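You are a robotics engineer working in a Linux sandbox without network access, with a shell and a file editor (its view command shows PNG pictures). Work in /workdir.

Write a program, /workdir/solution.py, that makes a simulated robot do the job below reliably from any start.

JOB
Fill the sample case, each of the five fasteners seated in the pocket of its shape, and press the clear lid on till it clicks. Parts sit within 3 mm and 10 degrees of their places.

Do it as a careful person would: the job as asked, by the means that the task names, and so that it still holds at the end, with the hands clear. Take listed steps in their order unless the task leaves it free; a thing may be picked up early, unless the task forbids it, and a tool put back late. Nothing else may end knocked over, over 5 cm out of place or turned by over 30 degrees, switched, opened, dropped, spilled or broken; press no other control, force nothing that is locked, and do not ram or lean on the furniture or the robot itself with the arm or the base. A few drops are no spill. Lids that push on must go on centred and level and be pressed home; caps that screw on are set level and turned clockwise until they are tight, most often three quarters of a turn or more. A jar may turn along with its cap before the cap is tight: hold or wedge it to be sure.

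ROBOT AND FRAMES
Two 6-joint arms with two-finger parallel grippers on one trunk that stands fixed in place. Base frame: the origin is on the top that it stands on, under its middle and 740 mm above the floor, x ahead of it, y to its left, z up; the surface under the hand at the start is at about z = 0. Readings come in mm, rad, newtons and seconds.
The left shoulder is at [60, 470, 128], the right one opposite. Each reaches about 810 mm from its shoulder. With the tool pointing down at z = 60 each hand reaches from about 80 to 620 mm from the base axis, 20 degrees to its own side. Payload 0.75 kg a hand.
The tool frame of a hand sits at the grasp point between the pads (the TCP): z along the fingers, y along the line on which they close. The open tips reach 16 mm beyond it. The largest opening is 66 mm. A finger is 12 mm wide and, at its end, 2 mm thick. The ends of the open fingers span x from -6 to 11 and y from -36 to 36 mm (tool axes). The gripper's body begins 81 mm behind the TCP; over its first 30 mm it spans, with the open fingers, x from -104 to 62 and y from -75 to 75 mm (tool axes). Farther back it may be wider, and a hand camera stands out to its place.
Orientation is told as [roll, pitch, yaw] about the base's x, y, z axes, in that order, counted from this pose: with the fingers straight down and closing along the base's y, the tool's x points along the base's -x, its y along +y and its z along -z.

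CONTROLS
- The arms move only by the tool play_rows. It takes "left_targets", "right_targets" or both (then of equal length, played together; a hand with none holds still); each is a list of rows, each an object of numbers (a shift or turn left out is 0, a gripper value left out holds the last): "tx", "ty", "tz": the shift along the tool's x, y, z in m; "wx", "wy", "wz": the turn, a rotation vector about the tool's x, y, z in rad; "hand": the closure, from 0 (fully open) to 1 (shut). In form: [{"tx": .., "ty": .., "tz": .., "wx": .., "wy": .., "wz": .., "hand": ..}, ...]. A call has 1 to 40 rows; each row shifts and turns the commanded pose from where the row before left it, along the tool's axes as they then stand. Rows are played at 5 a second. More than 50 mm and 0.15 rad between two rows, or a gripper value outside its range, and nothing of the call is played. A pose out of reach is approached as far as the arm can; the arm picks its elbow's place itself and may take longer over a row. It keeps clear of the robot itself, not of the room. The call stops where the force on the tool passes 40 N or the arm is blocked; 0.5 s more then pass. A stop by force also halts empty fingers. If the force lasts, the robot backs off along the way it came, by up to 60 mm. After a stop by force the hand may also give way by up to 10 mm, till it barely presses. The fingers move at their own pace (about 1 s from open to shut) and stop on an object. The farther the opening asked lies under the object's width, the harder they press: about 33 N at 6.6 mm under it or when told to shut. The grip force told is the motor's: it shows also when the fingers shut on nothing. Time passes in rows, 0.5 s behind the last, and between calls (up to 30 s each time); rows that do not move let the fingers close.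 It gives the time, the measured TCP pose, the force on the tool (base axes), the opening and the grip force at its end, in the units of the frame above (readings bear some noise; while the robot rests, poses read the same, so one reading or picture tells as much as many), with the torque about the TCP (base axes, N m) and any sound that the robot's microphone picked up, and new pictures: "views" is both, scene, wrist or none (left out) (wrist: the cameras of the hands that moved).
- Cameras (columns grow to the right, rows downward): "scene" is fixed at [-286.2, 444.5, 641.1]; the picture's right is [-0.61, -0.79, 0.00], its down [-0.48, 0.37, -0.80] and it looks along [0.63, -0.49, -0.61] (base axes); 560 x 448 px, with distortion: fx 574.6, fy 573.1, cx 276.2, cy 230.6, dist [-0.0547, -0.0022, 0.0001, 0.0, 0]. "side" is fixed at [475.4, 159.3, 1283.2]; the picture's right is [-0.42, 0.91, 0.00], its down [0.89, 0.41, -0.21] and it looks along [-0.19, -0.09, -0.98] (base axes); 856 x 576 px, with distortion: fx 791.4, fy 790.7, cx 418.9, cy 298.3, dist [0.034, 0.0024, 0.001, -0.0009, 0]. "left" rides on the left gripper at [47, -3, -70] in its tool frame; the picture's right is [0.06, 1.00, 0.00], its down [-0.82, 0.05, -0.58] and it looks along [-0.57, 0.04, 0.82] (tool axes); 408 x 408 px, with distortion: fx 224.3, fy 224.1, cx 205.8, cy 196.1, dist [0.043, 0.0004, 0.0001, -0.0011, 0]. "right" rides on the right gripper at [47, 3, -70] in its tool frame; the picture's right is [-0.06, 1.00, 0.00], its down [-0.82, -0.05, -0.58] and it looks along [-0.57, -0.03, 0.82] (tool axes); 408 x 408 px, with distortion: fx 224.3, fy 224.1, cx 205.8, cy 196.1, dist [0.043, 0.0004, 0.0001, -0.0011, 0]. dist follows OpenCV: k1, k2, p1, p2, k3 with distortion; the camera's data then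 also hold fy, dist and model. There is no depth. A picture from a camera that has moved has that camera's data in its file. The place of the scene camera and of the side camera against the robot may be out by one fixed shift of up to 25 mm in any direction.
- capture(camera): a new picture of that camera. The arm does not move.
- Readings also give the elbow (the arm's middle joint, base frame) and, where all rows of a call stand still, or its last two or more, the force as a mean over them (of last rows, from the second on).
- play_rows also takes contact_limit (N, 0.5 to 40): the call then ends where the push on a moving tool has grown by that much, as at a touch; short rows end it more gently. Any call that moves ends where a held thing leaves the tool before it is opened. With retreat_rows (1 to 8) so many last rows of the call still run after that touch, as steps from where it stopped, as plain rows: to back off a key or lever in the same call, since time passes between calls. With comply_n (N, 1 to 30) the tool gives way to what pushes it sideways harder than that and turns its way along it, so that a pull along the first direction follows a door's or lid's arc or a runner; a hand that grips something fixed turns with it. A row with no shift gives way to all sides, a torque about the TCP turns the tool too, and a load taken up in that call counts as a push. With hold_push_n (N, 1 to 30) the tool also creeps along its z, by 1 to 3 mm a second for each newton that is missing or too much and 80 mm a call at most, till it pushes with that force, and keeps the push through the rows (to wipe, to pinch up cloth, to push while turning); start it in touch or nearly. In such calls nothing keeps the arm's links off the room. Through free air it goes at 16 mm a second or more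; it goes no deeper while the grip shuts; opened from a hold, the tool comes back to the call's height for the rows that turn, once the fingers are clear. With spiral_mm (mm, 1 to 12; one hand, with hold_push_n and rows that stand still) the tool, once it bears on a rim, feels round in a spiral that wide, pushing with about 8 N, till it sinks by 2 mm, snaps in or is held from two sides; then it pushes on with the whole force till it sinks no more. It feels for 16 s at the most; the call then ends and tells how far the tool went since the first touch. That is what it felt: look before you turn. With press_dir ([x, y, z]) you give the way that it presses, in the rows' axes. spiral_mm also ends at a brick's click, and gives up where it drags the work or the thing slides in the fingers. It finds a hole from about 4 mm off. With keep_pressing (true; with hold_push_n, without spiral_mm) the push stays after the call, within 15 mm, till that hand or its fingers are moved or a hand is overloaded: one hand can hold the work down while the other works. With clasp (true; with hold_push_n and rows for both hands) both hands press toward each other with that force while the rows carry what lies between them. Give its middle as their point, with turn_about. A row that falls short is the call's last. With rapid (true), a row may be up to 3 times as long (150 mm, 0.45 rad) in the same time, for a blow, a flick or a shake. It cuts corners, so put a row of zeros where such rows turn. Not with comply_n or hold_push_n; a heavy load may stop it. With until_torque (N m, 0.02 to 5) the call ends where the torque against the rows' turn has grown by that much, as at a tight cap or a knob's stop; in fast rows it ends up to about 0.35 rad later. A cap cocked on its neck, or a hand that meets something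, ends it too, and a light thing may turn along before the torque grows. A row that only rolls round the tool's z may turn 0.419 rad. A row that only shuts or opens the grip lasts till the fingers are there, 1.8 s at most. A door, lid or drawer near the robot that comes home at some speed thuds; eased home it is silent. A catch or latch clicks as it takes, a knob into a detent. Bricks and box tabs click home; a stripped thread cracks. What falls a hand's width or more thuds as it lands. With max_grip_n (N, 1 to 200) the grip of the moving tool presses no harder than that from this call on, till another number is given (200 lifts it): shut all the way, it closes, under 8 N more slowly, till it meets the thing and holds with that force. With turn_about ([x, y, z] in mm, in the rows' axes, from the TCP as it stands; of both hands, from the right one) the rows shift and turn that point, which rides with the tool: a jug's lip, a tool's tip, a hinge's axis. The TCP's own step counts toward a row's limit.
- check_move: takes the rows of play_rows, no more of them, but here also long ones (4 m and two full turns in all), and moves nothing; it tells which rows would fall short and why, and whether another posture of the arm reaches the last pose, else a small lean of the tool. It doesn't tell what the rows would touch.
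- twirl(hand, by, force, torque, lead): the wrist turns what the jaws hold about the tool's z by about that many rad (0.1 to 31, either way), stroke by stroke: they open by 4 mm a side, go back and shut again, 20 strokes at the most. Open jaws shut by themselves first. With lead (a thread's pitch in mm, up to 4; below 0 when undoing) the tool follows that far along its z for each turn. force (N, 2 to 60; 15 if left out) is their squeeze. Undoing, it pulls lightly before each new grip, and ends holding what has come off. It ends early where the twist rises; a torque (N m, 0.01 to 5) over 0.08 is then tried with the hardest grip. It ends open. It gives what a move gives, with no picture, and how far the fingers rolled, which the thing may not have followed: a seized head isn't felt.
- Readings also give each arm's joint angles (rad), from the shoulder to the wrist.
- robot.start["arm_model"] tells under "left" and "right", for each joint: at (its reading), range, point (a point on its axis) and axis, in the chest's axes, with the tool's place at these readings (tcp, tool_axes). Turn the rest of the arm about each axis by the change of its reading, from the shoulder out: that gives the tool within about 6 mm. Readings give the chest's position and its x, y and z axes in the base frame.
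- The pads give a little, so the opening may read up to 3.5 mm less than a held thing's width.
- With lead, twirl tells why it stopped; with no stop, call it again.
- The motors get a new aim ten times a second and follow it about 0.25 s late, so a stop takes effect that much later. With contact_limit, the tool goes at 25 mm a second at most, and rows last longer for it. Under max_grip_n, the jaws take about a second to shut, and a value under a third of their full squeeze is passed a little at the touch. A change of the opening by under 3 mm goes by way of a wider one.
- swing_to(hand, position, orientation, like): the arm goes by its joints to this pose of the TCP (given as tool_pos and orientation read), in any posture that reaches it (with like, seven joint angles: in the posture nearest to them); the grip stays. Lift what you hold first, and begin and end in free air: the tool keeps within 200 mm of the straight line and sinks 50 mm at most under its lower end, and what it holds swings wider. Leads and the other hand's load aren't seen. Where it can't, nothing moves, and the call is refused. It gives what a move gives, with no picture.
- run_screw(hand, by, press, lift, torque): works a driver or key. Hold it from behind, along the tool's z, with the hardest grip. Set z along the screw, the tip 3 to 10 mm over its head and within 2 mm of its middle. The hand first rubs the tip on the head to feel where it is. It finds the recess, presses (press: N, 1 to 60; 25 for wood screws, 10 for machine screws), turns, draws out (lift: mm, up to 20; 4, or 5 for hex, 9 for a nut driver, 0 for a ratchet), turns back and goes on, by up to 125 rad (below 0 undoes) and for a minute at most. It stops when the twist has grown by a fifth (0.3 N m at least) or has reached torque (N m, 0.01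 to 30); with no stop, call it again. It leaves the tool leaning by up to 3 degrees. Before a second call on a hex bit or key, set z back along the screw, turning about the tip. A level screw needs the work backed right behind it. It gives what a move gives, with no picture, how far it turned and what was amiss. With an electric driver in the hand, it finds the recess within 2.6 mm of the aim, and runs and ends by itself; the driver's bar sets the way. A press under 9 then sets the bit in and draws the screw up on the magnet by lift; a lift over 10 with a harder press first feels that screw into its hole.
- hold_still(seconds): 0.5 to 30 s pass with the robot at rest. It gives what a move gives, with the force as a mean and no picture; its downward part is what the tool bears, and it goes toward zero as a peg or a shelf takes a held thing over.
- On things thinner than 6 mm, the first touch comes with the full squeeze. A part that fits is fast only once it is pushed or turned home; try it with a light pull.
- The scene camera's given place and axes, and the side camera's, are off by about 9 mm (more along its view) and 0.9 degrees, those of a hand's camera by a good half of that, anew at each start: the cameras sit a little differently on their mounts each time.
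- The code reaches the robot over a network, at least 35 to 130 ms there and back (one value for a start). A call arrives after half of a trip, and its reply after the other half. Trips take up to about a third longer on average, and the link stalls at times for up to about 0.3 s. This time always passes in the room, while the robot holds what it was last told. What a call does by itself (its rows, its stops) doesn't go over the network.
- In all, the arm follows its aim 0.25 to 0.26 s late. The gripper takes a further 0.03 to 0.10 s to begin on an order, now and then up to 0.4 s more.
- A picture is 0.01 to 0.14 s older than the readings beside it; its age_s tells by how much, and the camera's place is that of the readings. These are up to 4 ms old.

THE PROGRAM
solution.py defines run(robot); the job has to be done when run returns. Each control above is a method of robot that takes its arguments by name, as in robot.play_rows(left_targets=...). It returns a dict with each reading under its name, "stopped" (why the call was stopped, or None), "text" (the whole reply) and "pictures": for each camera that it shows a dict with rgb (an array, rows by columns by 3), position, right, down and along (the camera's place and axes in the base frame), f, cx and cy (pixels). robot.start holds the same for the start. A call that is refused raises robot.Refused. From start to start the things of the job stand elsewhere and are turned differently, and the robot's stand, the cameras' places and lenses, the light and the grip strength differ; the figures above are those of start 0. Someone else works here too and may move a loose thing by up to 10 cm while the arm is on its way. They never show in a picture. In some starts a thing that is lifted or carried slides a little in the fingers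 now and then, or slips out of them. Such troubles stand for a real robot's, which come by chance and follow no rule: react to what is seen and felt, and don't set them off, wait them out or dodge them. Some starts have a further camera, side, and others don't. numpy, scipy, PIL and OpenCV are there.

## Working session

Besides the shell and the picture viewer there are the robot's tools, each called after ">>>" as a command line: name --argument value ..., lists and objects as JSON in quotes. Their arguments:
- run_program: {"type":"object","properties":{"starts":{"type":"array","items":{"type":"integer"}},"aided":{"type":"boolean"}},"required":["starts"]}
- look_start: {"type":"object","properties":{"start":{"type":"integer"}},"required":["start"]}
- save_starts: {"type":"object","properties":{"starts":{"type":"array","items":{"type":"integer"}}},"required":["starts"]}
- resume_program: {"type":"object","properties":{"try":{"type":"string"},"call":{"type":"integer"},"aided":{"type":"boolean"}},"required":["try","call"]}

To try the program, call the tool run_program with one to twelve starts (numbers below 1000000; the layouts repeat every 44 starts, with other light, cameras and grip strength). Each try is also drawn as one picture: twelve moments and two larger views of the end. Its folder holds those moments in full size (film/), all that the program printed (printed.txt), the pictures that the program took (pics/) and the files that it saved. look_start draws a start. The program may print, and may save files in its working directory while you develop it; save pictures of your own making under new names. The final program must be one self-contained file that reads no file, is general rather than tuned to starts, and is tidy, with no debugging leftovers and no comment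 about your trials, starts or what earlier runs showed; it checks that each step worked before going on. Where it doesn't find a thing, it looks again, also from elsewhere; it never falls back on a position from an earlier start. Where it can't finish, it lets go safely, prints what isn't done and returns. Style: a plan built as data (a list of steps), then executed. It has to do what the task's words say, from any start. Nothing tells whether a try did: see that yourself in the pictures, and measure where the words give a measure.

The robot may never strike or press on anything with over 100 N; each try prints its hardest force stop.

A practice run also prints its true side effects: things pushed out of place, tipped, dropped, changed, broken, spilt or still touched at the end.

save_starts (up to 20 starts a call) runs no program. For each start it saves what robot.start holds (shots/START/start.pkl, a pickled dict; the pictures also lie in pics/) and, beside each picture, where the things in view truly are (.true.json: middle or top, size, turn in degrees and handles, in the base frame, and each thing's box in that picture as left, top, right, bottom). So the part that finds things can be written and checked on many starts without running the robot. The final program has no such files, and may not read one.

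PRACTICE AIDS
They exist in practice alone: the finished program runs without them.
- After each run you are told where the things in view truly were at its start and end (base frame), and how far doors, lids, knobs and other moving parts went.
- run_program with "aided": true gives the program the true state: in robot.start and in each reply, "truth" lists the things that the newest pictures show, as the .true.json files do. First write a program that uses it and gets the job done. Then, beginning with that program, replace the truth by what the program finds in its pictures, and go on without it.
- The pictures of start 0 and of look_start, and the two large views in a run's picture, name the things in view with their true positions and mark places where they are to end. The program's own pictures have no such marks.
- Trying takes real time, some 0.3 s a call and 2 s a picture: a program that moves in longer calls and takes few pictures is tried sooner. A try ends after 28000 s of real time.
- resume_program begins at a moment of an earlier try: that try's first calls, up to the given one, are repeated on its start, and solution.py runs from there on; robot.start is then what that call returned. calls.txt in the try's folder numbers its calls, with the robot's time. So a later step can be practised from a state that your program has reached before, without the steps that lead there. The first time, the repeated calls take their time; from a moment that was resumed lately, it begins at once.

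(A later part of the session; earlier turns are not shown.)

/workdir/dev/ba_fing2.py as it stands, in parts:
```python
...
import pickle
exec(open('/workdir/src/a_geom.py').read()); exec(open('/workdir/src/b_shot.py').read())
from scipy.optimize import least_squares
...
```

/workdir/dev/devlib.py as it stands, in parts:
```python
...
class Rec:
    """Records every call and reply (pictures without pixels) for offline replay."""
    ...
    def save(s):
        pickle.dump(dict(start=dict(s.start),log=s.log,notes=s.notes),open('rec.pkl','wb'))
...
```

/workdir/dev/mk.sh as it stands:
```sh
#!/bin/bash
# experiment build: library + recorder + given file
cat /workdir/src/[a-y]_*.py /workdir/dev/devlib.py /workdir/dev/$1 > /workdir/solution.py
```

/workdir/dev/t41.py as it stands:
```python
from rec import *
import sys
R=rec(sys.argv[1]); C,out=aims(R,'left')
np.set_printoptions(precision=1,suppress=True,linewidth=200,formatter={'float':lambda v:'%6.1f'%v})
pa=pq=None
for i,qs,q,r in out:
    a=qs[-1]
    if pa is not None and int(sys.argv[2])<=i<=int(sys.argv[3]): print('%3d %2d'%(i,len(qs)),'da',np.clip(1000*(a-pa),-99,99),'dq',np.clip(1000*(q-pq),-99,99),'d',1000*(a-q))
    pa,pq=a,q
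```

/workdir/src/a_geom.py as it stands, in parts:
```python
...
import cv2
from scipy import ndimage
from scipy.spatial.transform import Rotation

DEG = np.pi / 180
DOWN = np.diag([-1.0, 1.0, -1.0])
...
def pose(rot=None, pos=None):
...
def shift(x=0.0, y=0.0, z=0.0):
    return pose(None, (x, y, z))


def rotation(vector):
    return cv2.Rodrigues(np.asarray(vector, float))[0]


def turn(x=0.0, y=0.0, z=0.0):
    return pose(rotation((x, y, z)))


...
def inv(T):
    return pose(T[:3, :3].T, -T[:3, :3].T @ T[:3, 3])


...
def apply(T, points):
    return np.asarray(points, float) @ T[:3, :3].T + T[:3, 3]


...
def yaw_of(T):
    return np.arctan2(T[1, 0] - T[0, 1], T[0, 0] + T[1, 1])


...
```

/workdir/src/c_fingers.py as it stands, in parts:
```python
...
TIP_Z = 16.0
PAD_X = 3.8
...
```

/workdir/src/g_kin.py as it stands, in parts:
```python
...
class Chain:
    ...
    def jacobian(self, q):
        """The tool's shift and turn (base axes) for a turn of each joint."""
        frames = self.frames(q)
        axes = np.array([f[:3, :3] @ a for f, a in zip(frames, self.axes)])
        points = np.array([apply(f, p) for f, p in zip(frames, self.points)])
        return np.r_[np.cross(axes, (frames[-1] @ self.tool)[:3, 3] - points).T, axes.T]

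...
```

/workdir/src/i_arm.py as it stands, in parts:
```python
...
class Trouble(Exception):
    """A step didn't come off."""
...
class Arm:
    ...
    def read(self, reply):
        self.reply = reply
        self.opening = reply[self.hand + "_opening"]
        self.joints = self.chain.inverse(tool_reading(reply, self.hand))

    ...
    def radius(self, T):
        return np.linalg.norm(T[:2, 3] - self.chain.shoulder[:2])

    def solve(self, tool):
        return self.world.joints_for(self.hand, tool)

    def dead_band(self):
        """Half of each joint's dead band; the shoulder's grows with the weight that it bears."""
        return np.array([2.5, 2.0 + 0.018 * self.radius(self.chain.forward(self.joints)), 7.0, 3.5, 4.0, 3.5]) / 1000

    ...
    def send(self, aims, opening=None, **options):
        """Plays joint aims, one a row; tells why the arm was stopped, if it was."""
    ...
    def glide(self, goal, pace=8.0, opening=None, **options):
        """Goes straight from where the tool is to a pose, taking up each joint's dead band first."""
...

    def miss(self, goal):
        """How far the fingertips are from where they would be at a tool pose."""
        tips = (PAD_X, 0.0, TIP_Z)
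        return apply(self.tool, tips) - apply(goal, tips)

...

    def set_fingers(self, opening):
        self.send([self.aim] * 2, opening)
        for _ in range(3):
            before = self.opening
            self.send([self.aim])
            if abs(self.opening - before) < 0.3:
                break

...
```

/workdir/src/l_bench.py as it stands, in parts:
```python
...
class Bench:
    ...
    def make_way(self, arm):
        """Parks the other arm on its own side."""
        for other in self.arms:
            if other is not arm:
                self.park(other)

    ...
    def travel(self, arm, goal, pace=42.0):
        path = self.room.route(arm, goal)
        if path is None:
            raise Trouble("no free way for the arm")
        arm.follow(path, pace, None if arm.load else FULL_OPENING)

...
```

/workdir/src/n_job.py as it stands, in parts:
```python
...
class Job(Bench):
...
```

View /workdir/view/a.png

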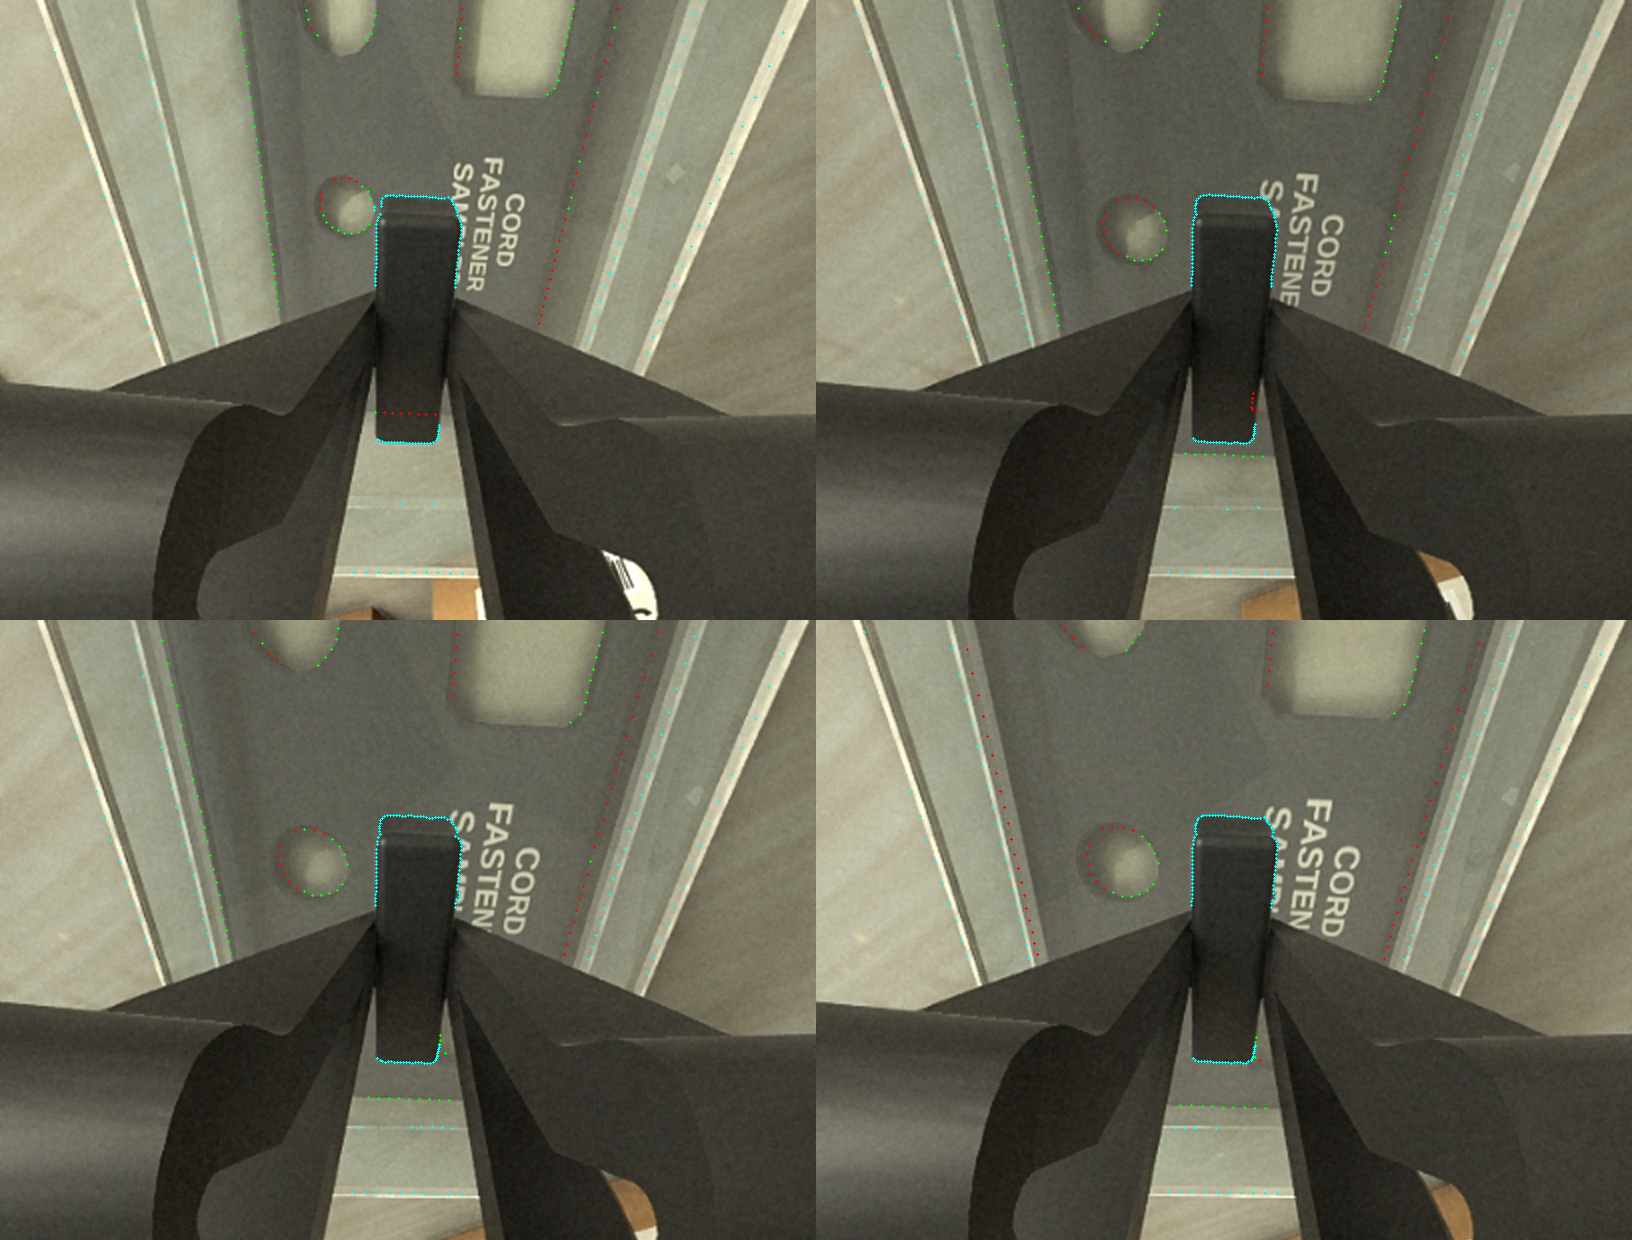

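```bash
cd /workdir && python3 - <<'E'
p='src/a_geom.py'; s=open(p).read()
s=s.replace("from scipy import ndimage\n","from scipy import ndimage\nfrom scipy.optimize import lsq_linear\n")
open(p,'w').write(s)

p='src/i_arm.py'; s=open(p).read()
a=s.index("    def miss(self, goal):"); b=s.index("    def set_fingers(self")
s=s[:a]+'''    def steer(self, goal, point, lever, drop):
        """One short step down and toward the plumb line of a pose; shoulder, elbow and wrist never turn back.

        The point, in the tool's frame, is what is steered; a turn counts as what it moves at the lever's end.
        """
        tool = self.tool
        slopes = self.chain.jacobian(self.joints + self.world.errors[self.hand][:6])
        slopes[:3] += np.cross(slopes[3:].T, tool[:3, :3] @ point).T
        wanted = np.r_[(apply(goal, point) - apply(tool, point))[:2], -drop,
                       Rotation.from_matrix(goal[:3, :3] @ tool[:3, :3].T).as_rotvec()]
        weights = np.array([1.0, 1.0, 0.5, 0.3 * lever + 25, 0.3 * lever + 25, lever + 20])
        downward = np.sign(np.linalg.solve(slopes, (0, 0, -1, 0, 0, 0))) * (0, 1, 1, 0, 1, 0)
        low, high = np.where(downward > 0, 0, -0.03), np.where(downward < 0, 0, 0.03)
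        low[3], high[3] = -1e-9, 1e-9
        change = lsq_linear(weights[:, None] * slopes, weights * wanted, (low, high), "bvls").x
        for joint, reach in ((0, self.radius(tool)), (5, lever)):
            way = np.sign(change[joint])
            slack = max(0.5 * self.dead_band()[joint] - way * self.taken_up[joint], 0)
            change[joint] = 0.7 * change[joint] + way * slack if abs(change[joint]) * reach > 0.28 else 0
        stopped = self.send([self.aim + change])
        if stopped:
            raise Trouble(stopped)

    def astray(self, goal, point, lever):
        """How far a point is beside the plumb line of a pose, its lever's end included, and how far above the pose."""
        miss = apply(self.tool, point) - apply(goal, point)
        return np.hypot(*miss[:2]) + 0.5 * lever * abs(yaw_of(self.tool @ inv(goal))), miss[2]

    def sink(self, goal, point, lever, snug=np.inf, gate=0.0):
        """Steers down to a pose, or till something bears the tool. At the gate's height it lingers while not snug."""
        stalled, waits = 0.0, 0
        for _ in range(60):
            beside, height = self.astray(goal, point, lever)
            if height < 0.5 or stalled > (2.8 if height < gate + 1 else 8.0):
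                break
            drop = min(np.clip(0.4 * (height - gate), 1.3, 5.0), height)
            if beside > snug and gate < height < gate + 2.5 and waits < 6:
                drop, waits = 0.1, waits + 1
            self.steer(goal, point, lever, drop)
            sunk = height - self.astray(goal, point, lever)[1]
            stalled = 0.0 if sunk > 0.6 * max(drop, 1.0) else stalled + drop - sunk

    def move(self, goal, pace=12.0, opening=None):
        stopped = self.glide(goal, pace, opening)
        if stopped:
            raise Trouble(stopped)

'''+s[b:]
open(p,'w').write(s)
E
cat > dev/e12.py <<'E'
def run(robot):
    R=Rec(robot); J=Job(R); arm=J.arms[0]; out=open('exp.txt','w'); rng=np.random.default_rng(0)
    np.set_printoptions(precision=2,suppress=True,linewidth=170)
    def P(*a): print(*a,file=out,flush=True)
    J.make_way(arm); pt=np.array([PAD_X,0,TIP_Z+5.])
    try:
      for r in (230,330,440,550):
        res=[]
        for k in range(8):
            az=rng.uniform(-70,-40)*DEG
            goal=shift(60+r*np.cos(az),470+r*np.sin(az),85)@turn(z=az+rng.uniform(-2,2))@pose(DOWN)
            J.travel(arm,shift(z=60)@goal)
            arm.move(shift(z=20)@goal); a=arm.astray(goal,pt,100); n=len(R.log); tr=[]
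            old=arm.steer
            def st(*x): old(*x); tr.append(np.r_[(rotation((0,0,-az))@(apply(arm.tool,pt)-apply(goal,pt))),100*yaw_of(arm.tool@inv(goal))])
            arm.steer=st
            arm.sink(goal,pt,100,0.6,4.0); del arm.steer
            tr=np.array(tr); g=tr[np.argmax(tr[:,2]<3.2)]
            P(r,'start %.1f %.1f'%a,'steps',len(tr),'gate',g,'end',tr[-1]); res.append(g)
        P('rms',np.sqrt(np.mean(np.square(res),0)))
    finally: R.save()
E
bash dev/mk.sh e12.py
```

```text
(no output)
```

>>> run_program --starts '[39]' --aided true

```text
start 39: the program crashed; ended at 0 s after 0 calls; force stops 0; side effects: none; picture: runs/018_start39/film.png
truly, at the start (base frame, mm): sample case middle [280.0, 261.0, 11.0], turned -94.0 degrees; two-hole stopper middle [197.0, 31.0, 7.0], turned 29.0 degrees; ball stopper middle [414.0, 125.0, 11.0], turned -75.0 degrees; wheel stopper middle [162.0, 285.0, 7.0], turned 36.0 degrees; strap buckle middle [266.0, 56.0, 7.0], turned -7.0 degrees; cube stopper middle [143.0, 172.0, 11.0], turned 136.0 degrees; case lid middle [450.0, 270.0, 25.0], turned 74.0 degrees; spool middle [305.0, -550.0, 29.0], turned -90.0 degrees; dispenser foot middle [325.0, -380.0, 49.0], turned -90.0 degrees; empty spool middle [415.0, -620.0, 29.0], turned -90.0 degrees; leaflet middle [604.0, -380.0, 133.0], turned -90.0 degrees; scrap tray middle [335.0, -180.0, 13.0], turned -90.0 degrees; stock carton middle [655.0, 250.0, 50.0], turned -93.0 degrees; stock carton middle [645.0, 520.0, 60.0], turned -88.0 degrees
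truly, at the end (base frame, mm): sample case middle [280.0, 261.0, 11.0], turned -94.0 degrees; two-hole stopper middle [197.0, 31.0, 7.0], turned 29.0 degrees; ball stopper middle [414.0, 125.0, 11.0], turned -75.0 degrees; wheel stopper middle [162.0, 285.0, 7.0], turned 36.0 degrees; strap buckle middle [266.0, 56.0, 7.0], turned -7.0 degrees; cube stopper middle [143.0, 172.0, 11.0], turned 136.0 degrees; case lid middle [450.0, 270.0, 25.0], turned 74.0 degrees; spool middle [305.0, -550.0, 29.0], turned -90.0 degrees; dispenser foot middle [325.0, -380.0, 49.0], turned -90.0 degrees; empty spool middle [415.0, -620.0, 29.0], turned -90.0 degrees; leaflet middle [604.0, -380.0, 133.0], turned -90.0 degrees; scrap tray middle [335.0, -180.0, 13.0], turned -90.0 degrees; stock carton middle [655.0, 250.0, 50.0], turned -93.0 degrees; stock carton middle [645.0, 520.0, 60.0], turned -88.0 degrees
Traceback (most recent call last):
  File "solution.py", line 1417, in run
    J.travel(arm,shift(z=60)@goal)
    ~~~~~~~~^^^^^^^^^^^^^^^^^^^^^^
  File "solution.py", line 1123, in travel
    raise Trouble("no free way for the arm")
<run_path>.Trouble: no free way for the arm
```

```bash
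cd /workdir && r=$(ls runs | tail -1); echo $r; cat runs/$r/exp.txt
```

```text
018_start39
```

```bash
cd /workdir && python3 - <<'E'
p='dev/e12.py'; s=open(p).read()
s=s.replace("az=rng.uniform(-70,-40)*DEG","az=(rng.uniform(-70,-40) if r>300 else rng.uniform(-35,-15))*DEG")
s=s.replace("            J.travel(arm,shift(z=60)@goal)\n","            try: J.travel(arm,shift(z=60)@goal)\n            except Trouble: continue\n")
open(p,'w').write(s)
E
bash dev/mk.sh e12.py
```

```text
(no output)
```

>>> run_program --starts '[39]' --aided true

```text
start 39: the program ran to its end; ended at 389 s after 381 calls; force stops 0; side effects: none; picture: runs/019_start39/film.png
truly, at the start (base frame, mm): sample case middle [280.0, 261.0, 11.0], turned -94.0 degrees; two-hole stopper middle [197.0, 31.0, 7.0], turned 29.0 degrees; ball stopper middle [414.0, 125.0, 11.0], turned -75.0 degrees; wheel stopper middle [162.0, 285.0, 7.0], turned 36.0 degrees; strap buckle middle [266.0, 56.0, 7.0], turned -7.0 degrees; cube stopper middle [143.0, 172.0, 11.0], turned 136.0 degrees; case lid middle [450.0, 270.0, 25.0], turned 74.0 degrees; spool middle [305.0, -550.0, 29.0], turned -90.0 degrees; dispenser foot middle [325.0, -380.0, 49.0], turned -90.0 degrees; empty spool middle [415.0, -620.0, 29.0], turned -90.0 degrees; leaflet middle [604.0, -380.0, 133.0], turned -90.0 degrees; scrap tray middle [335.0, -180.0, 13.0], turned -90.0 degrees; stock carton middle [655.0, 250.0, 50.0], turned -93.0 degrees; stock carton middle [645.0, 520.0, 60.0], turned -88.0 degrees
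truly, at the end (base frame, mm): sample case middle [280.0, 261.0, 11.0], turned -94.0 degrees; two-hole stopper middle [197.0, 31.0, 7.0], turned 29.0 degrees; ball stopper middle [414.0, 125.0, 11.0], turned -75.0 degrees; wheel stopper middle [162.0, 285.0, 7.0], turned 36.0 degrees; strap buckle middle [315.0, 22.0, 7.0], turned -2.0 degrees; cube stopper middle [143.0, 172.0, 11.0], turned 136.0 degrees; case lid middle [450.0, 270.0, 25.0], turned 74.0 degrees; scrap tray middle [335.0, -180.0, 13.0], turned -90.0 degrees; spool middle [305.0, -550.0, 29.0], turned -90.0 degrees; dispenser foot middle [325.0, -380.0, 49.0], turned -90.0 degrees; empty spool middle [415.0, -620.0, 29.0], turned -90.0 degrees; leaflet middle [604.0, -380.0, 133.0], turned -90.0 degrees
```

```bash
cd /workdir && r=$(ls runs | tail -1); echo $r; cat runs/$r/exp.txt
```

```text
019_start39
230 start 1.0 20.6 steps 9 gate [-1.06 -0.14  2.3   0.23] end [-2.04 -0.11 -0.17 -0.17]
230 start 1.2 21.3 steps 9 gate [-1.06  0.89  2.5   0.34] end [ 0.84  0.19 -0.09 -0.06]
230 start 0.3 21.9 steps 12 gate [-0.21 -0.21  2.7  -0.31] end [-1.02 -0.57 -0.1   0.09]
230 start 2.3 19.6 steps 11 gate [-0.86 -0.8   1.39  0.1 ] end [ 1.27 -0.15 -0.53  0.  ]
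230 start 2.6 21.7 steps 12 gate [-0.42  0.08  2.31  0.18] end [ 0.76 -0.1   0.22  0.18]
230 start 0.9 20.8 steps 12 gate [1.   0.1  3.01 0.21] end [-0.55  0.14 -0.01 -0.09]
230 start 1.2 22.3 steps 11 gate [0.22 0.53 1.29 0.12] end [-0.31 -0.88 -0.41  0.12]
230 start 1.1 19.9 steps 8 gate [-0.52 -0.46  1.42 -0.15] end [-0.72 -0.65  0.42 -0.15]
rms [0.75 0.5  2.2  0.22]
330 start 1.1 20.1 steps 11 gate [1.14 1.63 2.09 0.28] end [-0.39 -0.01  0.3  -0.42]
330 start 2.1 21.7 steps 10 gate [-0.79 -0.68  1.02 -0.1 ] end [-0.38 -0.26 -0.51  0.4 ]
330 start 1.2 21.9 steps 11 gate [-0.84  0.2   2.78  0.47] end [1.4  0.04 0.18 0.27]
330 start 1.4 21.4 steps 12 gate [-0.63  0.02  1.91 -0.23] end [-1.3   0.16  0.34 -0.22]
330 start 1.9 21.5 steps 13 gate [-0.13 -1.02  1.49 -0.23] end [ 0.07 -0.53  0.1   0.47]
330 start 1.9 22.3 steps 11 gate [ 0.04 -0.29  1.63  0.02] end [-0.57  0.9  -0.77 -0.58]
330 start 2.3 21.4 steps 9 gate [-0.61  0.1   2.31 -0.41] end [ 0.14  0.48  0.49 -0.41]
330 start 1.4 23.1 steps 9 gate [-0.7  -0.27  2.9   0.35] end [-0.51 -0.25 -0.58  0.45]
rms [0.7  0.74 2.1  0.3 ]
440 start 3.1 20.4 steps 9 gate [ 0.02 -0.    2.91 -0.2 ] end [-1.23  0.05 -0.67 -0.2 ]
440 start 3.9 22.9 steps 8 gate [-1.02  0.29  1.82  0.06] end [ 0.5   0.2  -1.01  0.26]
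440 start 4.0 22.3 steps 9 gate [-0.43 -0.72  2.33 -0.37] end [-0.23  1.33 -0.77  0.63]
440 start 2.4 24.2 steps 12 gate [-0.9  -0.01  3.1  -0.46] end [-0.38  0.39 -0.21 -0.26]
440 start 3.0 22.1 steps 11 gate [ 0.27 -0.22  2.3   0.79] end [-0.14 -0.18 -0.91 -0.41]
440 start 1.5 22.3 steps 10 gate [0.14 0.2  3.19 0.18] end [-0.99  0.28 -1.6   0.38]
440 start 2.4 23.5 steps 11 gate [ 0.02 -0.2   2.32 -0.15] end [-0.35  0.11 -0.29 -0.15]
440 start 1.1 21.8 steps 10 gate [ 1.51 -0.66  1.09  0.1 ] end [ 0.43 -0.39 -0.49 -0.  ]
rms [0.74 0.38 2.47 0.37]
550 start 1.2 15.6 steps 8 gate [ 0.34 -0.05  0.42  0.41] end [ 0.34 -0.05  0.42  0.41]
550 start 3.3 22.3 steps 2 gate [-0.4  -2.65 22.86 -0.69] end [ 1.57 -1.17 22.85 -0.28]
550 start 2.6 18.5 steps 3 gate [ 0.5  -1.78 17.19  0.35] end [ 0.19  0.97 14.69 -0.15]
550 start 2.0 15.5 steps 10 gate [ 0.49 -0.2   3.09 -0.04] end [-1.05 -0.3   0.38 -0.24]
550 start 0.7 17.4 steps 7 gate [-0.18 -0.36  2.14 -0.24] end [-1.19 -0.18  3.24  0.46]
550 start 1.6 18.0 steps 13 gate [-1.22 -1.52 12.99 -0.82] end [-0.63  0.39  4.48 -0.32]
550 start 2.3 25.4 steps 14 gate [-1.66 -0.44  1.19 -0.22] end [ 0.51  0.37  0.57 -0.32]
550 start 1.8 17.9 steps 10 gate [-0.33  1.12 12.41  0.28] end [-0.39  0.05  7.2  -0.12]
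rms [ 0.8   1.33 12.02  0.45]
```

```bash
cd /workdir/dev && python3 t41.py 019_start39 2 50; python3 t41.py 019_start39 300 335
```

```text
  2  4 da [  -8.0   61.4   99.0   -0.4  -99.0   -8.1] dq [ -10.1   47.1   99.0   -0.8  -99.0  -11.7] d [  -6.3    6.7    6.5    0.1   -3.7   -5.1]
  3  1 da [   5.5    8.6   11.1   -0.0  -22.4    8.2] dq [   0.9   12.1    8.2    0.0  -20.2    2.9] d [  -1.7    3.2    9.4    0.1   -5.8    0.1]
  4  1 da [   1.1    4.7   13.2    0.0  -20.6   -0.0] dq [   1.4    5.5   12.4    0.4  -20.7    3.2] d [  -2.0    2.4   10.1   -0.3   -5.7   -3.0]
  5  1 da [   0.0    4.3    6.8    0.0  -11.0   -0.0] dq [  -0.4    0.8    9.1   -0.0   -9.9   -0.4] d [  -1.7    5.9    7.8   -0.3   -6.9   -2.7]
  6  1 da [   0.0    6.4    1.1    0.0   -7.4   -0.0] dq [   1.3    8.5    2.1   -0.0  -10.6    1.3] d [  -3.0    3.9    6.8   -0.3   -3.8   -4.0]
  7  1 da [  -0.0    1.8    3.4    0.0   -5.1   -7.7] dq [  -0.7   -0.9    5.0   -0.0   -9.1   -7.7] d [  -2.3    6.6    5.2   -0.3    0.2   -4.0]
  8  1 da [   0.0   -0.0    1.2   -0.0    0.0    8.2] dq [   0.9    0.7    0.6   -0.9   -0.6    1.3] d [  -3.1    5.9    5.8    0.6    0.8    2.9]
  9  1 da [   0.0    0.2    0.9   -0.0    0.0    2.9] dq [  -1.3    1.0    1.4    1.4   -0.8    5.0] d [  -1.8    5.1    5.4   -0.7    1.6    0.9]
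 10  1 da [   0.0    4.9    0.7   -0.0   -2.7    0.0] dq [   0.6    1.7    4.6   -0.4   -3.5    0.8] d [  -2.4    8.3    1.5   -0.3    2.4    0.0]
 11  1 da [  -0.0    5.8   -0.0    0.0   -6.3   -7.3] dq [   0.1   10.2    0.6   -0.1    0.5   -3.8] d [  -2.5    3.9    0.8   -0.1   -4.4   -3.4]
 12 10 da [  99.0  -97.9  -99.0    0.2   99.0  -99.0] dq [  99.0  -90.3  -99.0    0.0   99.0  -99.0] d [   4.2   -3.7  -12.4    0.0    7.5   -2.3]
 13  4 da [   4.7   64.3   99.0   -0.3  -99.0   -1.5] dq [   7.2   54.8   79.7   -0.9  -99.0   -0.3] d [   1.7    5.7    8.8    0.7   -6.6   -3.5]
 14  1 da [  -5.1    3.2   15.7    0.0  -20.6   -0.0] dq [   0.6    4.7   16.2   -0.0  -21.0    0.6] d [  -4.0    4.1    8.2    0.7   -6.3   -4.1]
 15  1 da [  -1.8    7.5   11.1    0.0  -20.4   -0.0] dq [   0.1   10.5    9.6   -0.0  -20.1    0.1] d [  -5.9    1.2    9.6    0.8   -6.6   -4.2]
 16  1 da [  -1.8    2.6    7.9    0.0  -12.3   -0.0] dq [   0.1    0.1    9.6   -0.5  -14.2   -0.7] d [  -7.7    3.7    7.9    1.3   -4.7   -3.6]
 17  1 da [  -1.6    5.4    1.7    0.0   -4.4   -0.0] dq [  -0.8    1.9    4.0   -0.0   -5.9   -0.8] d [  -8.5    7.2    5.6    1.3   -3.2   -2.7]
 18  1 da [  -1.0    5.6    0.0   -0.0   -3.0    0.0] dq [   0.1    3.1    2.6   -0.0   -5.7    0.1] d [  -9.5    9.7    3.0    1.3   -0.5   -2.9]
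 19  1 da [  -1.0    5.1    0.4   -0.0   -2.9    0.0] dq [  -3.1    5.4    1.4   -1.2   -3.9    3.5] d [  -7.5    9.5    2.0    2.5    0.5   -6.4]
 20  1 da [   5.6    2.9    2.4    0.0   -5.5   -0.0] dq [  -1.7    2.6    2.3    0.5   -0.5   -1.9] d [  -0.3    9.7    2.2    2.0   -4.5   -4.4]
 21  1 da [   2.7    2.6    2.7    0.0   -9.9   -0.0] dq [   1.3    5.4    1.0   -0.9   -9.9   -0.3] d [   1.2    6.9    3.9    2.9   -4.5   -4.2]
 22  1 da [   2.3    0.0    3.9    0.0   -4.5   -0.0] dq [   2.5    3.5    1.1   -0.0   -4.6    0.5] d [   1.0    3.4    6.7    2.9   -4.4   -4.7]
 23 29 da [ -99.0  -99.0  -99.0    1.6   99.0   99.0] dq [ -99.0  -88.1  -99.0    5.0   99.0   99.0] d [  -2.4   -8.2   -8.1   -0.5    6.3    5.8]
 24  4 da [  -2.4   59.8   99.0   -0.5  -99.0    5.7] dq [  -4.6   43.6   87.5    1.5  -99.0    3.6] d [  -0.2    8.0    9.6   -2.5   -7.2    7.9]
 25  1 da [   0.0    8.8   10.9    0.0  -17.7   -0.0] dq [  -0.7    6.4   12.6    0.0  -19.0    1.3] d [   0.5   10.5    7.8   -2.5   -5.9    6.6]
 26  1 da [   0.0   10.9    9.2    0.0  -18.1   -0.0] dq [   1.6   10.5   10.3   -2.2  -20.7    2.5] d [  -1.1   10.8    6.7   -0.3   -3.3    4.1]
 27  1 da [   4.7    6.5    6.1    0.0  -10.7   -0.0] dq [   0.7   13.4    1.6    0.6   -9.0   -0.6] d [   3.0    3.9   11.2   -0.9   -5.0    4.7]
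 28  1 da [   0.0    0.0    6.8    0.0   -7.5   -0.0] dq [   2.5    1.4    7.1    0.0   -8.5    2.5] d [   0.5    2.5   11.0   -0.9   -4.1    2.2]
 29  1 da [  -5.0   -0.0    0.8   -0.0   -1.1   -8.1] dq [  -0.0   -1.3    3.8    0.1   -1.5   -0.1] d [  -4.5    3.8    8.0   -1.0   -3.7   -5.8]
 30  1 da [  -1.6   -0.0    0.5   -0.0   -4.8   -2.9] dq [  -0.7    0.2    1.3   -0.2   -3.5  -10.6] d [  -5.4    3.6    7.2   -0.7   -4.9    1.9]
 31  1 da [  -1.0    0.0    0.4    0.0   -3.3   10.0] dq [  -0.9   -0.4    0.7   -0.1   -1.3   11.1] d [  -5.4    4.0    6.8   -0.7   -6.9    0.7]
 32  1 da [   0.0    0.4    0.0   -0.0   -2.5   -8.3] dq [  -1.2    1.0   -0.5   -0.0   -0.5   -1.2] d [  -4.2    3.5    7.3   -0.7   -9.0   -6.3]
 33  1 da [   0.0    1.9    3.2   -0.0   -7.3   -2.1] dq [  -1.2    2.2    1.1    0.8   -7.4   -8.5] d [  -3.0    3.2    9.4   -1.5   -8.9    0.1]
 34  1 da [   4.7    0.0    1.9    0.0   -0.0    8.3] dq [   3.2   -0.9    5.7   -1.1   -4.8    3.8] d [  -1.6    4.1    5.7   -0.3   -4.1    4.7]
 35  1 da [   0.0    4.6    0.9    0.0   -3.7   -0.0] dq [   0.9    0.0    4.2    1.0   -6.3    0.5] d [  -2.5    8.7    2.4   -1.3   -1.5    4.2]
 36  1 da [  -5.3    5.9    0.0    0.0   -3.1   -0.0] dq [   0.3    6.4    0.9   -0.5   -0.2    4.5] d [  -8.0    8.2    1.5   -0.8   -4.4   -0.3]
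 37  7 da [  77.8  -98.6  -99.0    0.5   99.0  -99.0] dq [  72.0  -80.2  -99.0    0.9   99.0  -99.0] d [  -2.2  -10.2  -10.0   -1.2    3.8   -6.0]
 38  3 da [  -7.2   57.8   99.0   -5.8  -99.0   -6.0] dq [  -9.4   49.0   87.8   -1.6  -99.0  -12.0] d [  -0.0   -1.4    5.4   -5.4    0.5   -0.0]
 39  1 da [   9.0    5.5   13.8    0.0  -16.5    9.8] dq [   6.2   -0.2   17.5   -5.8  -18.8    6.8] d [   2.7    4.3    1.7    0.4    2.8    3.0]
 40  1 da [   4.4   12.9    5.3    0.0  -13.9    5.1] dq [   4.2   10.2    4.7   -0.3  -11.3    4.4] d [   2.9    6.9    2.2    0.7    0.1    3.7]
 41  1 da [   1.6    6.6    5.2    0.0  -11.3    2.3] dq [   0.7    7.7    4.6    1.8  -11.1    1.9] d [   3.8    5.8    2.9   -1.1   -0.1    4.0]
 42  1 da [   0.0    2.2    4.5    0.0   -7.4   -0.0] dq [   1.7    4.3    2.3   -0.0   -6.6    1.7] d [   2.2    3.7    5.1   -1.0   -0.9    2.4]
 43  1 da [  -4.8    0.2    4.8    0.0   -5.6   -0.0] dq [  -0.9   -0.8    5.6   -2.3   -3.8   -0.8] d [  -1.8    4.8    4.2    1.2   -2.7    3.2]
 44  1 da [   4.5    0.6   -0.0   -0.0   -3.1    0.0] dq [  -0.4    3.2    0.3    0.9   -2.8    0.2] d [   3.1    2.1    3.9    0.3   -2.9    3.0]
 45  1 da [   0.0    1.8    3.3   -0.0   -7.4   -0.0] dq [   0.4    4.3   -0.7   -0.0   -3.6    0.4] d [   2.7   -0.4    8.0    0.3   -6.8    2.5]
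 46  1 da [   0.0    0.0    5.0   -0.0   -6.2    0.0] dq [   2.4   -0.9    2.3   -1.1   -3.4    3.0] d [   0.3    0.5   10.8    1.5   -9.6   -0.4]
 47  1 da [   0.0    0.7    4.4    0.0   -5.3    0.0] dq [   1.0    0.2    7.4    1.8   -6.4    0.2] d [  -0.7    0.9    7.7   -0.3   -8.5   -0.6]
 48  1 da [  -5.9    4.3    1.1   -0.0   -7.0   -8.4] dq [  -1.7    1.2    1.3   -0.5   -5.3   -3.4] d [  -4.9    4.1    7.6    0.1  -10.2   -5.6]
 49  1 da [  -1.0    3.4    0.1    0.0   -2.1   -0.0] dq [  -0.5    5.7    0.0   -0.5   -8.5    0.8] d [  -5.5    1.8    7.6    0.6   -3.9   -6.4]
 50  7 da [  21.6  -96.1  -99.0    5.8   99.0   99.0] dq [  17.7  -89.0  -99.0    5.5   99.0   99.0] d [  -1.6   -5.3  -14.9    0.9   10.0    1.3]
300  4 da [   1.6  -37.7   99.0   11.4  -99.0    8.0] dq [  -0.3   -6.3   99.0    8.6  -99.0    8.2] d [   3.4  -31.4    4.2    7.2   -7.0    7.8]
301  1 da [   0.0   -0.0   15.5   -0.0  -21.0   -0.0] dq [   0.3   -3.2   21.1   -0.5  -24.3    0.2] d [   3.1  -28.2   -1.4    7.8   -3.7    7.6]
302  1 da [   0.0   -0.0    9.4   -0.0  -11.5   -0.0] dq [   0.6   -0.0    2.4    0.0   -2.4    0.6] d [   2.6  -28.2    5.6    7.8  -12.8    7.0]
303  1 da [   0.0   -0.0    8.4   -0.0  -10.6   -0.0] dq [   0.2   -0.1    5.1    0.4  -15.2    2.1] d [   2.4  -28.2    8.9    7.3   -8.2    4.9]
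304  1 da [  -4.3   -0.0    7.4   -0.0   -0.0   -8.7] dq [  -0.3   -0.4    7.8   -0.7   -4.4   -9.3] d [  -1.6  -27.8    8.5    8.0   -3.8    5.5]
305  1 da [  -0.0   -0.0    4.4    0.0   -0.1    8.5] dq [  -0.2   -1.0   12.2    2.2   -3.5    6.6] d [  -1.3  -26.8    0.7    5.8   -0.4    7.4]
306  1 da [  -0.6   -0.0    4.3   -0.0   -9.2   -7.3] dq [   0.4   -0.1   -0.1   -1.9   -0.3    2.5] d [  -2.3  -26.6    5.1    7.7   -9.4   -2.3]
307  1 da [   0.0   -0.0    4.3   -0.0   -8.8   -3.2] dq [  -1.8    1.2   -1.6    1.7   -6.4  -10.9] d [  -0.5  -27.9   11.1    6.1  -11.8    5.3]
308  1 da [   4.1    0.0    4.4    0.0   -1.2    9.1] dq [   1.1   -3.1   16.1   -0.7  -14.2   10.0] d [   2.5  -24.8   -0.6    6.8    1.3    4.4]
309 18 da [ -99.0   37.4  -99.0  -12.6   99.0  -99.0] dq [ -99.0   32.2  -99.0   -9.8   99.0  -99.0] d [   0.9  -19.5   -0.3    4.1   -1.4    1.3]
310  3 da [   6.1  -57.8   99.0   11.0  -99.0    8.7] dq [   3.3  -48.5   99.0   12.5  -99.0    5.8] d [   3.8  -28.9   -5.0    2.6    2.3    4.2]
311  1 da [  -7.6    9.3   -0.0    0.0   -5.7  -10.6] dq [  -0.6    0.3   -2.5   -0.1    0.1   -9.6] d [  -3.1  -19.9   -2.5    2.7   -3.5    3.2]
312  1 da [  -3.4   -0.0   16.7    0.0  -17.8   -0.0] dq [  -2.1    0.6   -1.1   -1.4   -8.0    1.9] d [  -4.4  -20.5   15.3    4.1  -13.3    1.3]
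313  6 da [ -41.8   48.2  -99.0  -11.2   99.0  -99.0] dq [ -42.6   42.5  -99.0   -9.6   99.0  -99.0] d [  -3.7  -14.9   16.5    2.5   -9.3    2.2]
314  4 da [  -3.4  -53.4   99.0    9.3  -99.0    9.6] dq [  -1.4  -36.7   99.0    5.0  -99.0    7.1] d [  -5.7  -31.6   12.5    6.9   -8.9    4.7]
315  1 da [  -2.2    7.4    3.1    0.0  -13.0   -9.2] dq [  -0.3   -0.3    5.0    1.1  -15.6    0.7] d [  -7.6  -23.9   10.7    5.8   -6.2   -5.2]
316  1 da [  -2.3    7.9    2.2    0.0   -1.5   -4.7] dq [  -5.4   -1.7   10.8    0.7   -6.9   -7.5] d [  -4.4  -14.3    2.1    5.1   -0.8   -2.4]
317  1 da [   5.1    8.0   -0.0   -0.0   -3.1   -0.0] dq [   0.1    2.7   -4.3    0.0    1.6   -2.8] d [   0.5   -9.0    6.4    5.1   -5.5    0.4]
318  4 da [  99.0   30.8  -99.0   -9.3   99.0   99.0] dq [  99.0   31.8  -99.0   -9.6   99.0   99.0] d [  -1.5  -10.1   14.0    5.4   -8.8   11.8]
319  4 da [  -6.3  -48.7   99.0   12.3  -99.0   12.1] dq [  -6.1  -18.1   99.0   11.0  -99.0   14.9] d [  -1.7  -40.7   25.4    6.7  -16.5    9.0]
320  1 da [   5.5   -0.0   15.3    0.0  -19.5   -8.8] dq [   1.2   -1.3   21.0   -2.2  -26.4   -0.8] d [   2.6  -39.4   19.6    8.9   -9.6    1.0]
321  1 da [   1.5   -0.0    7.9    0.0   -6.9   -2.4] dq [   1.0   -1.1    4.9    1.5   -7.2   -2.1] d [   3.1  -38.3   22.6    7.4   -9.4    0.7]
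322  1 da [   0.4   -0.0    6.7   -0.0   -3.4   -0.0] dq [   0.4   -0.9   15.6   -0.4   -5.5   -1.6] d [   3.1  -37.5   13.7    7.9   -7.2    2.3]
323  1 da [   0.0   -0.0    0.3    0.0   -7.3   -0.0] dq [   1.2   -1.6    2.2    0.8   -7.8   -1.9] d [   2.0  -35.9   11.8    7.1   -6.7    4.2]
324  1 da [  -4.5   -0.0    0.3    0.0   -1.3    0.0] dq [   0.1   -1.1    3.6   -1.0   -2.4   -0.9] d [  -2.7  -34.8    8.5    8.1   -5.6    5.1]
325  1 da [  -0.6    0.2    0.0    0.0   -2.2   -0.0] dq [   0.3    0.4   -1.1   -2.0    1.0    3.4] d [  -3.5  -35.0    9.5   10.0   -8.8    1.7]
326  1 da [   0.0    1.0    2.5    0.0   -5.0   -0.0] dq [  -0.3   -3.0   10.5    0.8  -14.7   -0.3] d [  -3.2  -31.0    1.5    9.3    0.9    2.0]
327  1 da [   0.0    1.5    1.7   -0.0   -0.0    0.0] dq [  -0.2    0.4    0.9    0.0   -1.3   -0.2] d [  -3.1  -29.9    2.3    9.3    2.3    2.2]
328  1 da [   0.0    1.4    2.0   -0.0   -0.0    0.0] dq [  -0.1   -0.5    0.6    0.0   -0.1   -0.1] d [  -3.0  -28.1    3.7    9.3    2.3    2.3]
329  1 da [   0.0    1.6    1.6   -0.0   -0.0    0.0] dq [   0.1   -1.4   10.3    0.9   -3.9   -2.0] d [  -3.1  -25.0   -5.0    8.4    6.3    4.2]
330 20 da [ -56.2   42.0  -99.0  -11.0   99.0   99.0] dq [ -56.3   22.8  -99.0   -8.0   99.0   99.0] d [  -3.0   -5.8   -4.7    5.5    4.7    7.2]
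331  4 da [  -3.0  -44.4   99.0   12.4  -99.0    7.1] dq [  -5.5  -12.4   99.0   14.0  -99.0    8.3] d [  -0.5  -37.8   15.6    3.9   -7.2    6.0]
332  1 da [  -0.7   -0.0   16.7   -0.0  -16.3   -8.5] dq [  -0.5   -4.9   29.6    0.9  -24.3   -4.7] d [  -0.7  -32.9    2.7    3.0    0.8    2.2]
333  1 da [  -0.6   -0.0    9.6   -0.0  -14.0   -0.0] dq [  -0.7   -1.7    3.2    1.5   -5.1   -3.8] d [  -0.6  -31.2    9.2    1.5   -8.2    6.0]
334  1 da [  -0.5   -0.0    9.7   -0.0  -11.8   -0.0] dq [   0.8   -1.2   13.5   -1.1  -14.9    0.7] d [  -2.0  -30.0    5.3    2.6   -5.0    5.2]
335  1 da [  -0.8    1.2    2.9    0.0   -4.0   -0.0] dq [  -0.8   -0.1    3.1    0.4   -4.0   -0.9] d [  -1.9  -28.8    5.1    2.2   -5.0    6.1]
```

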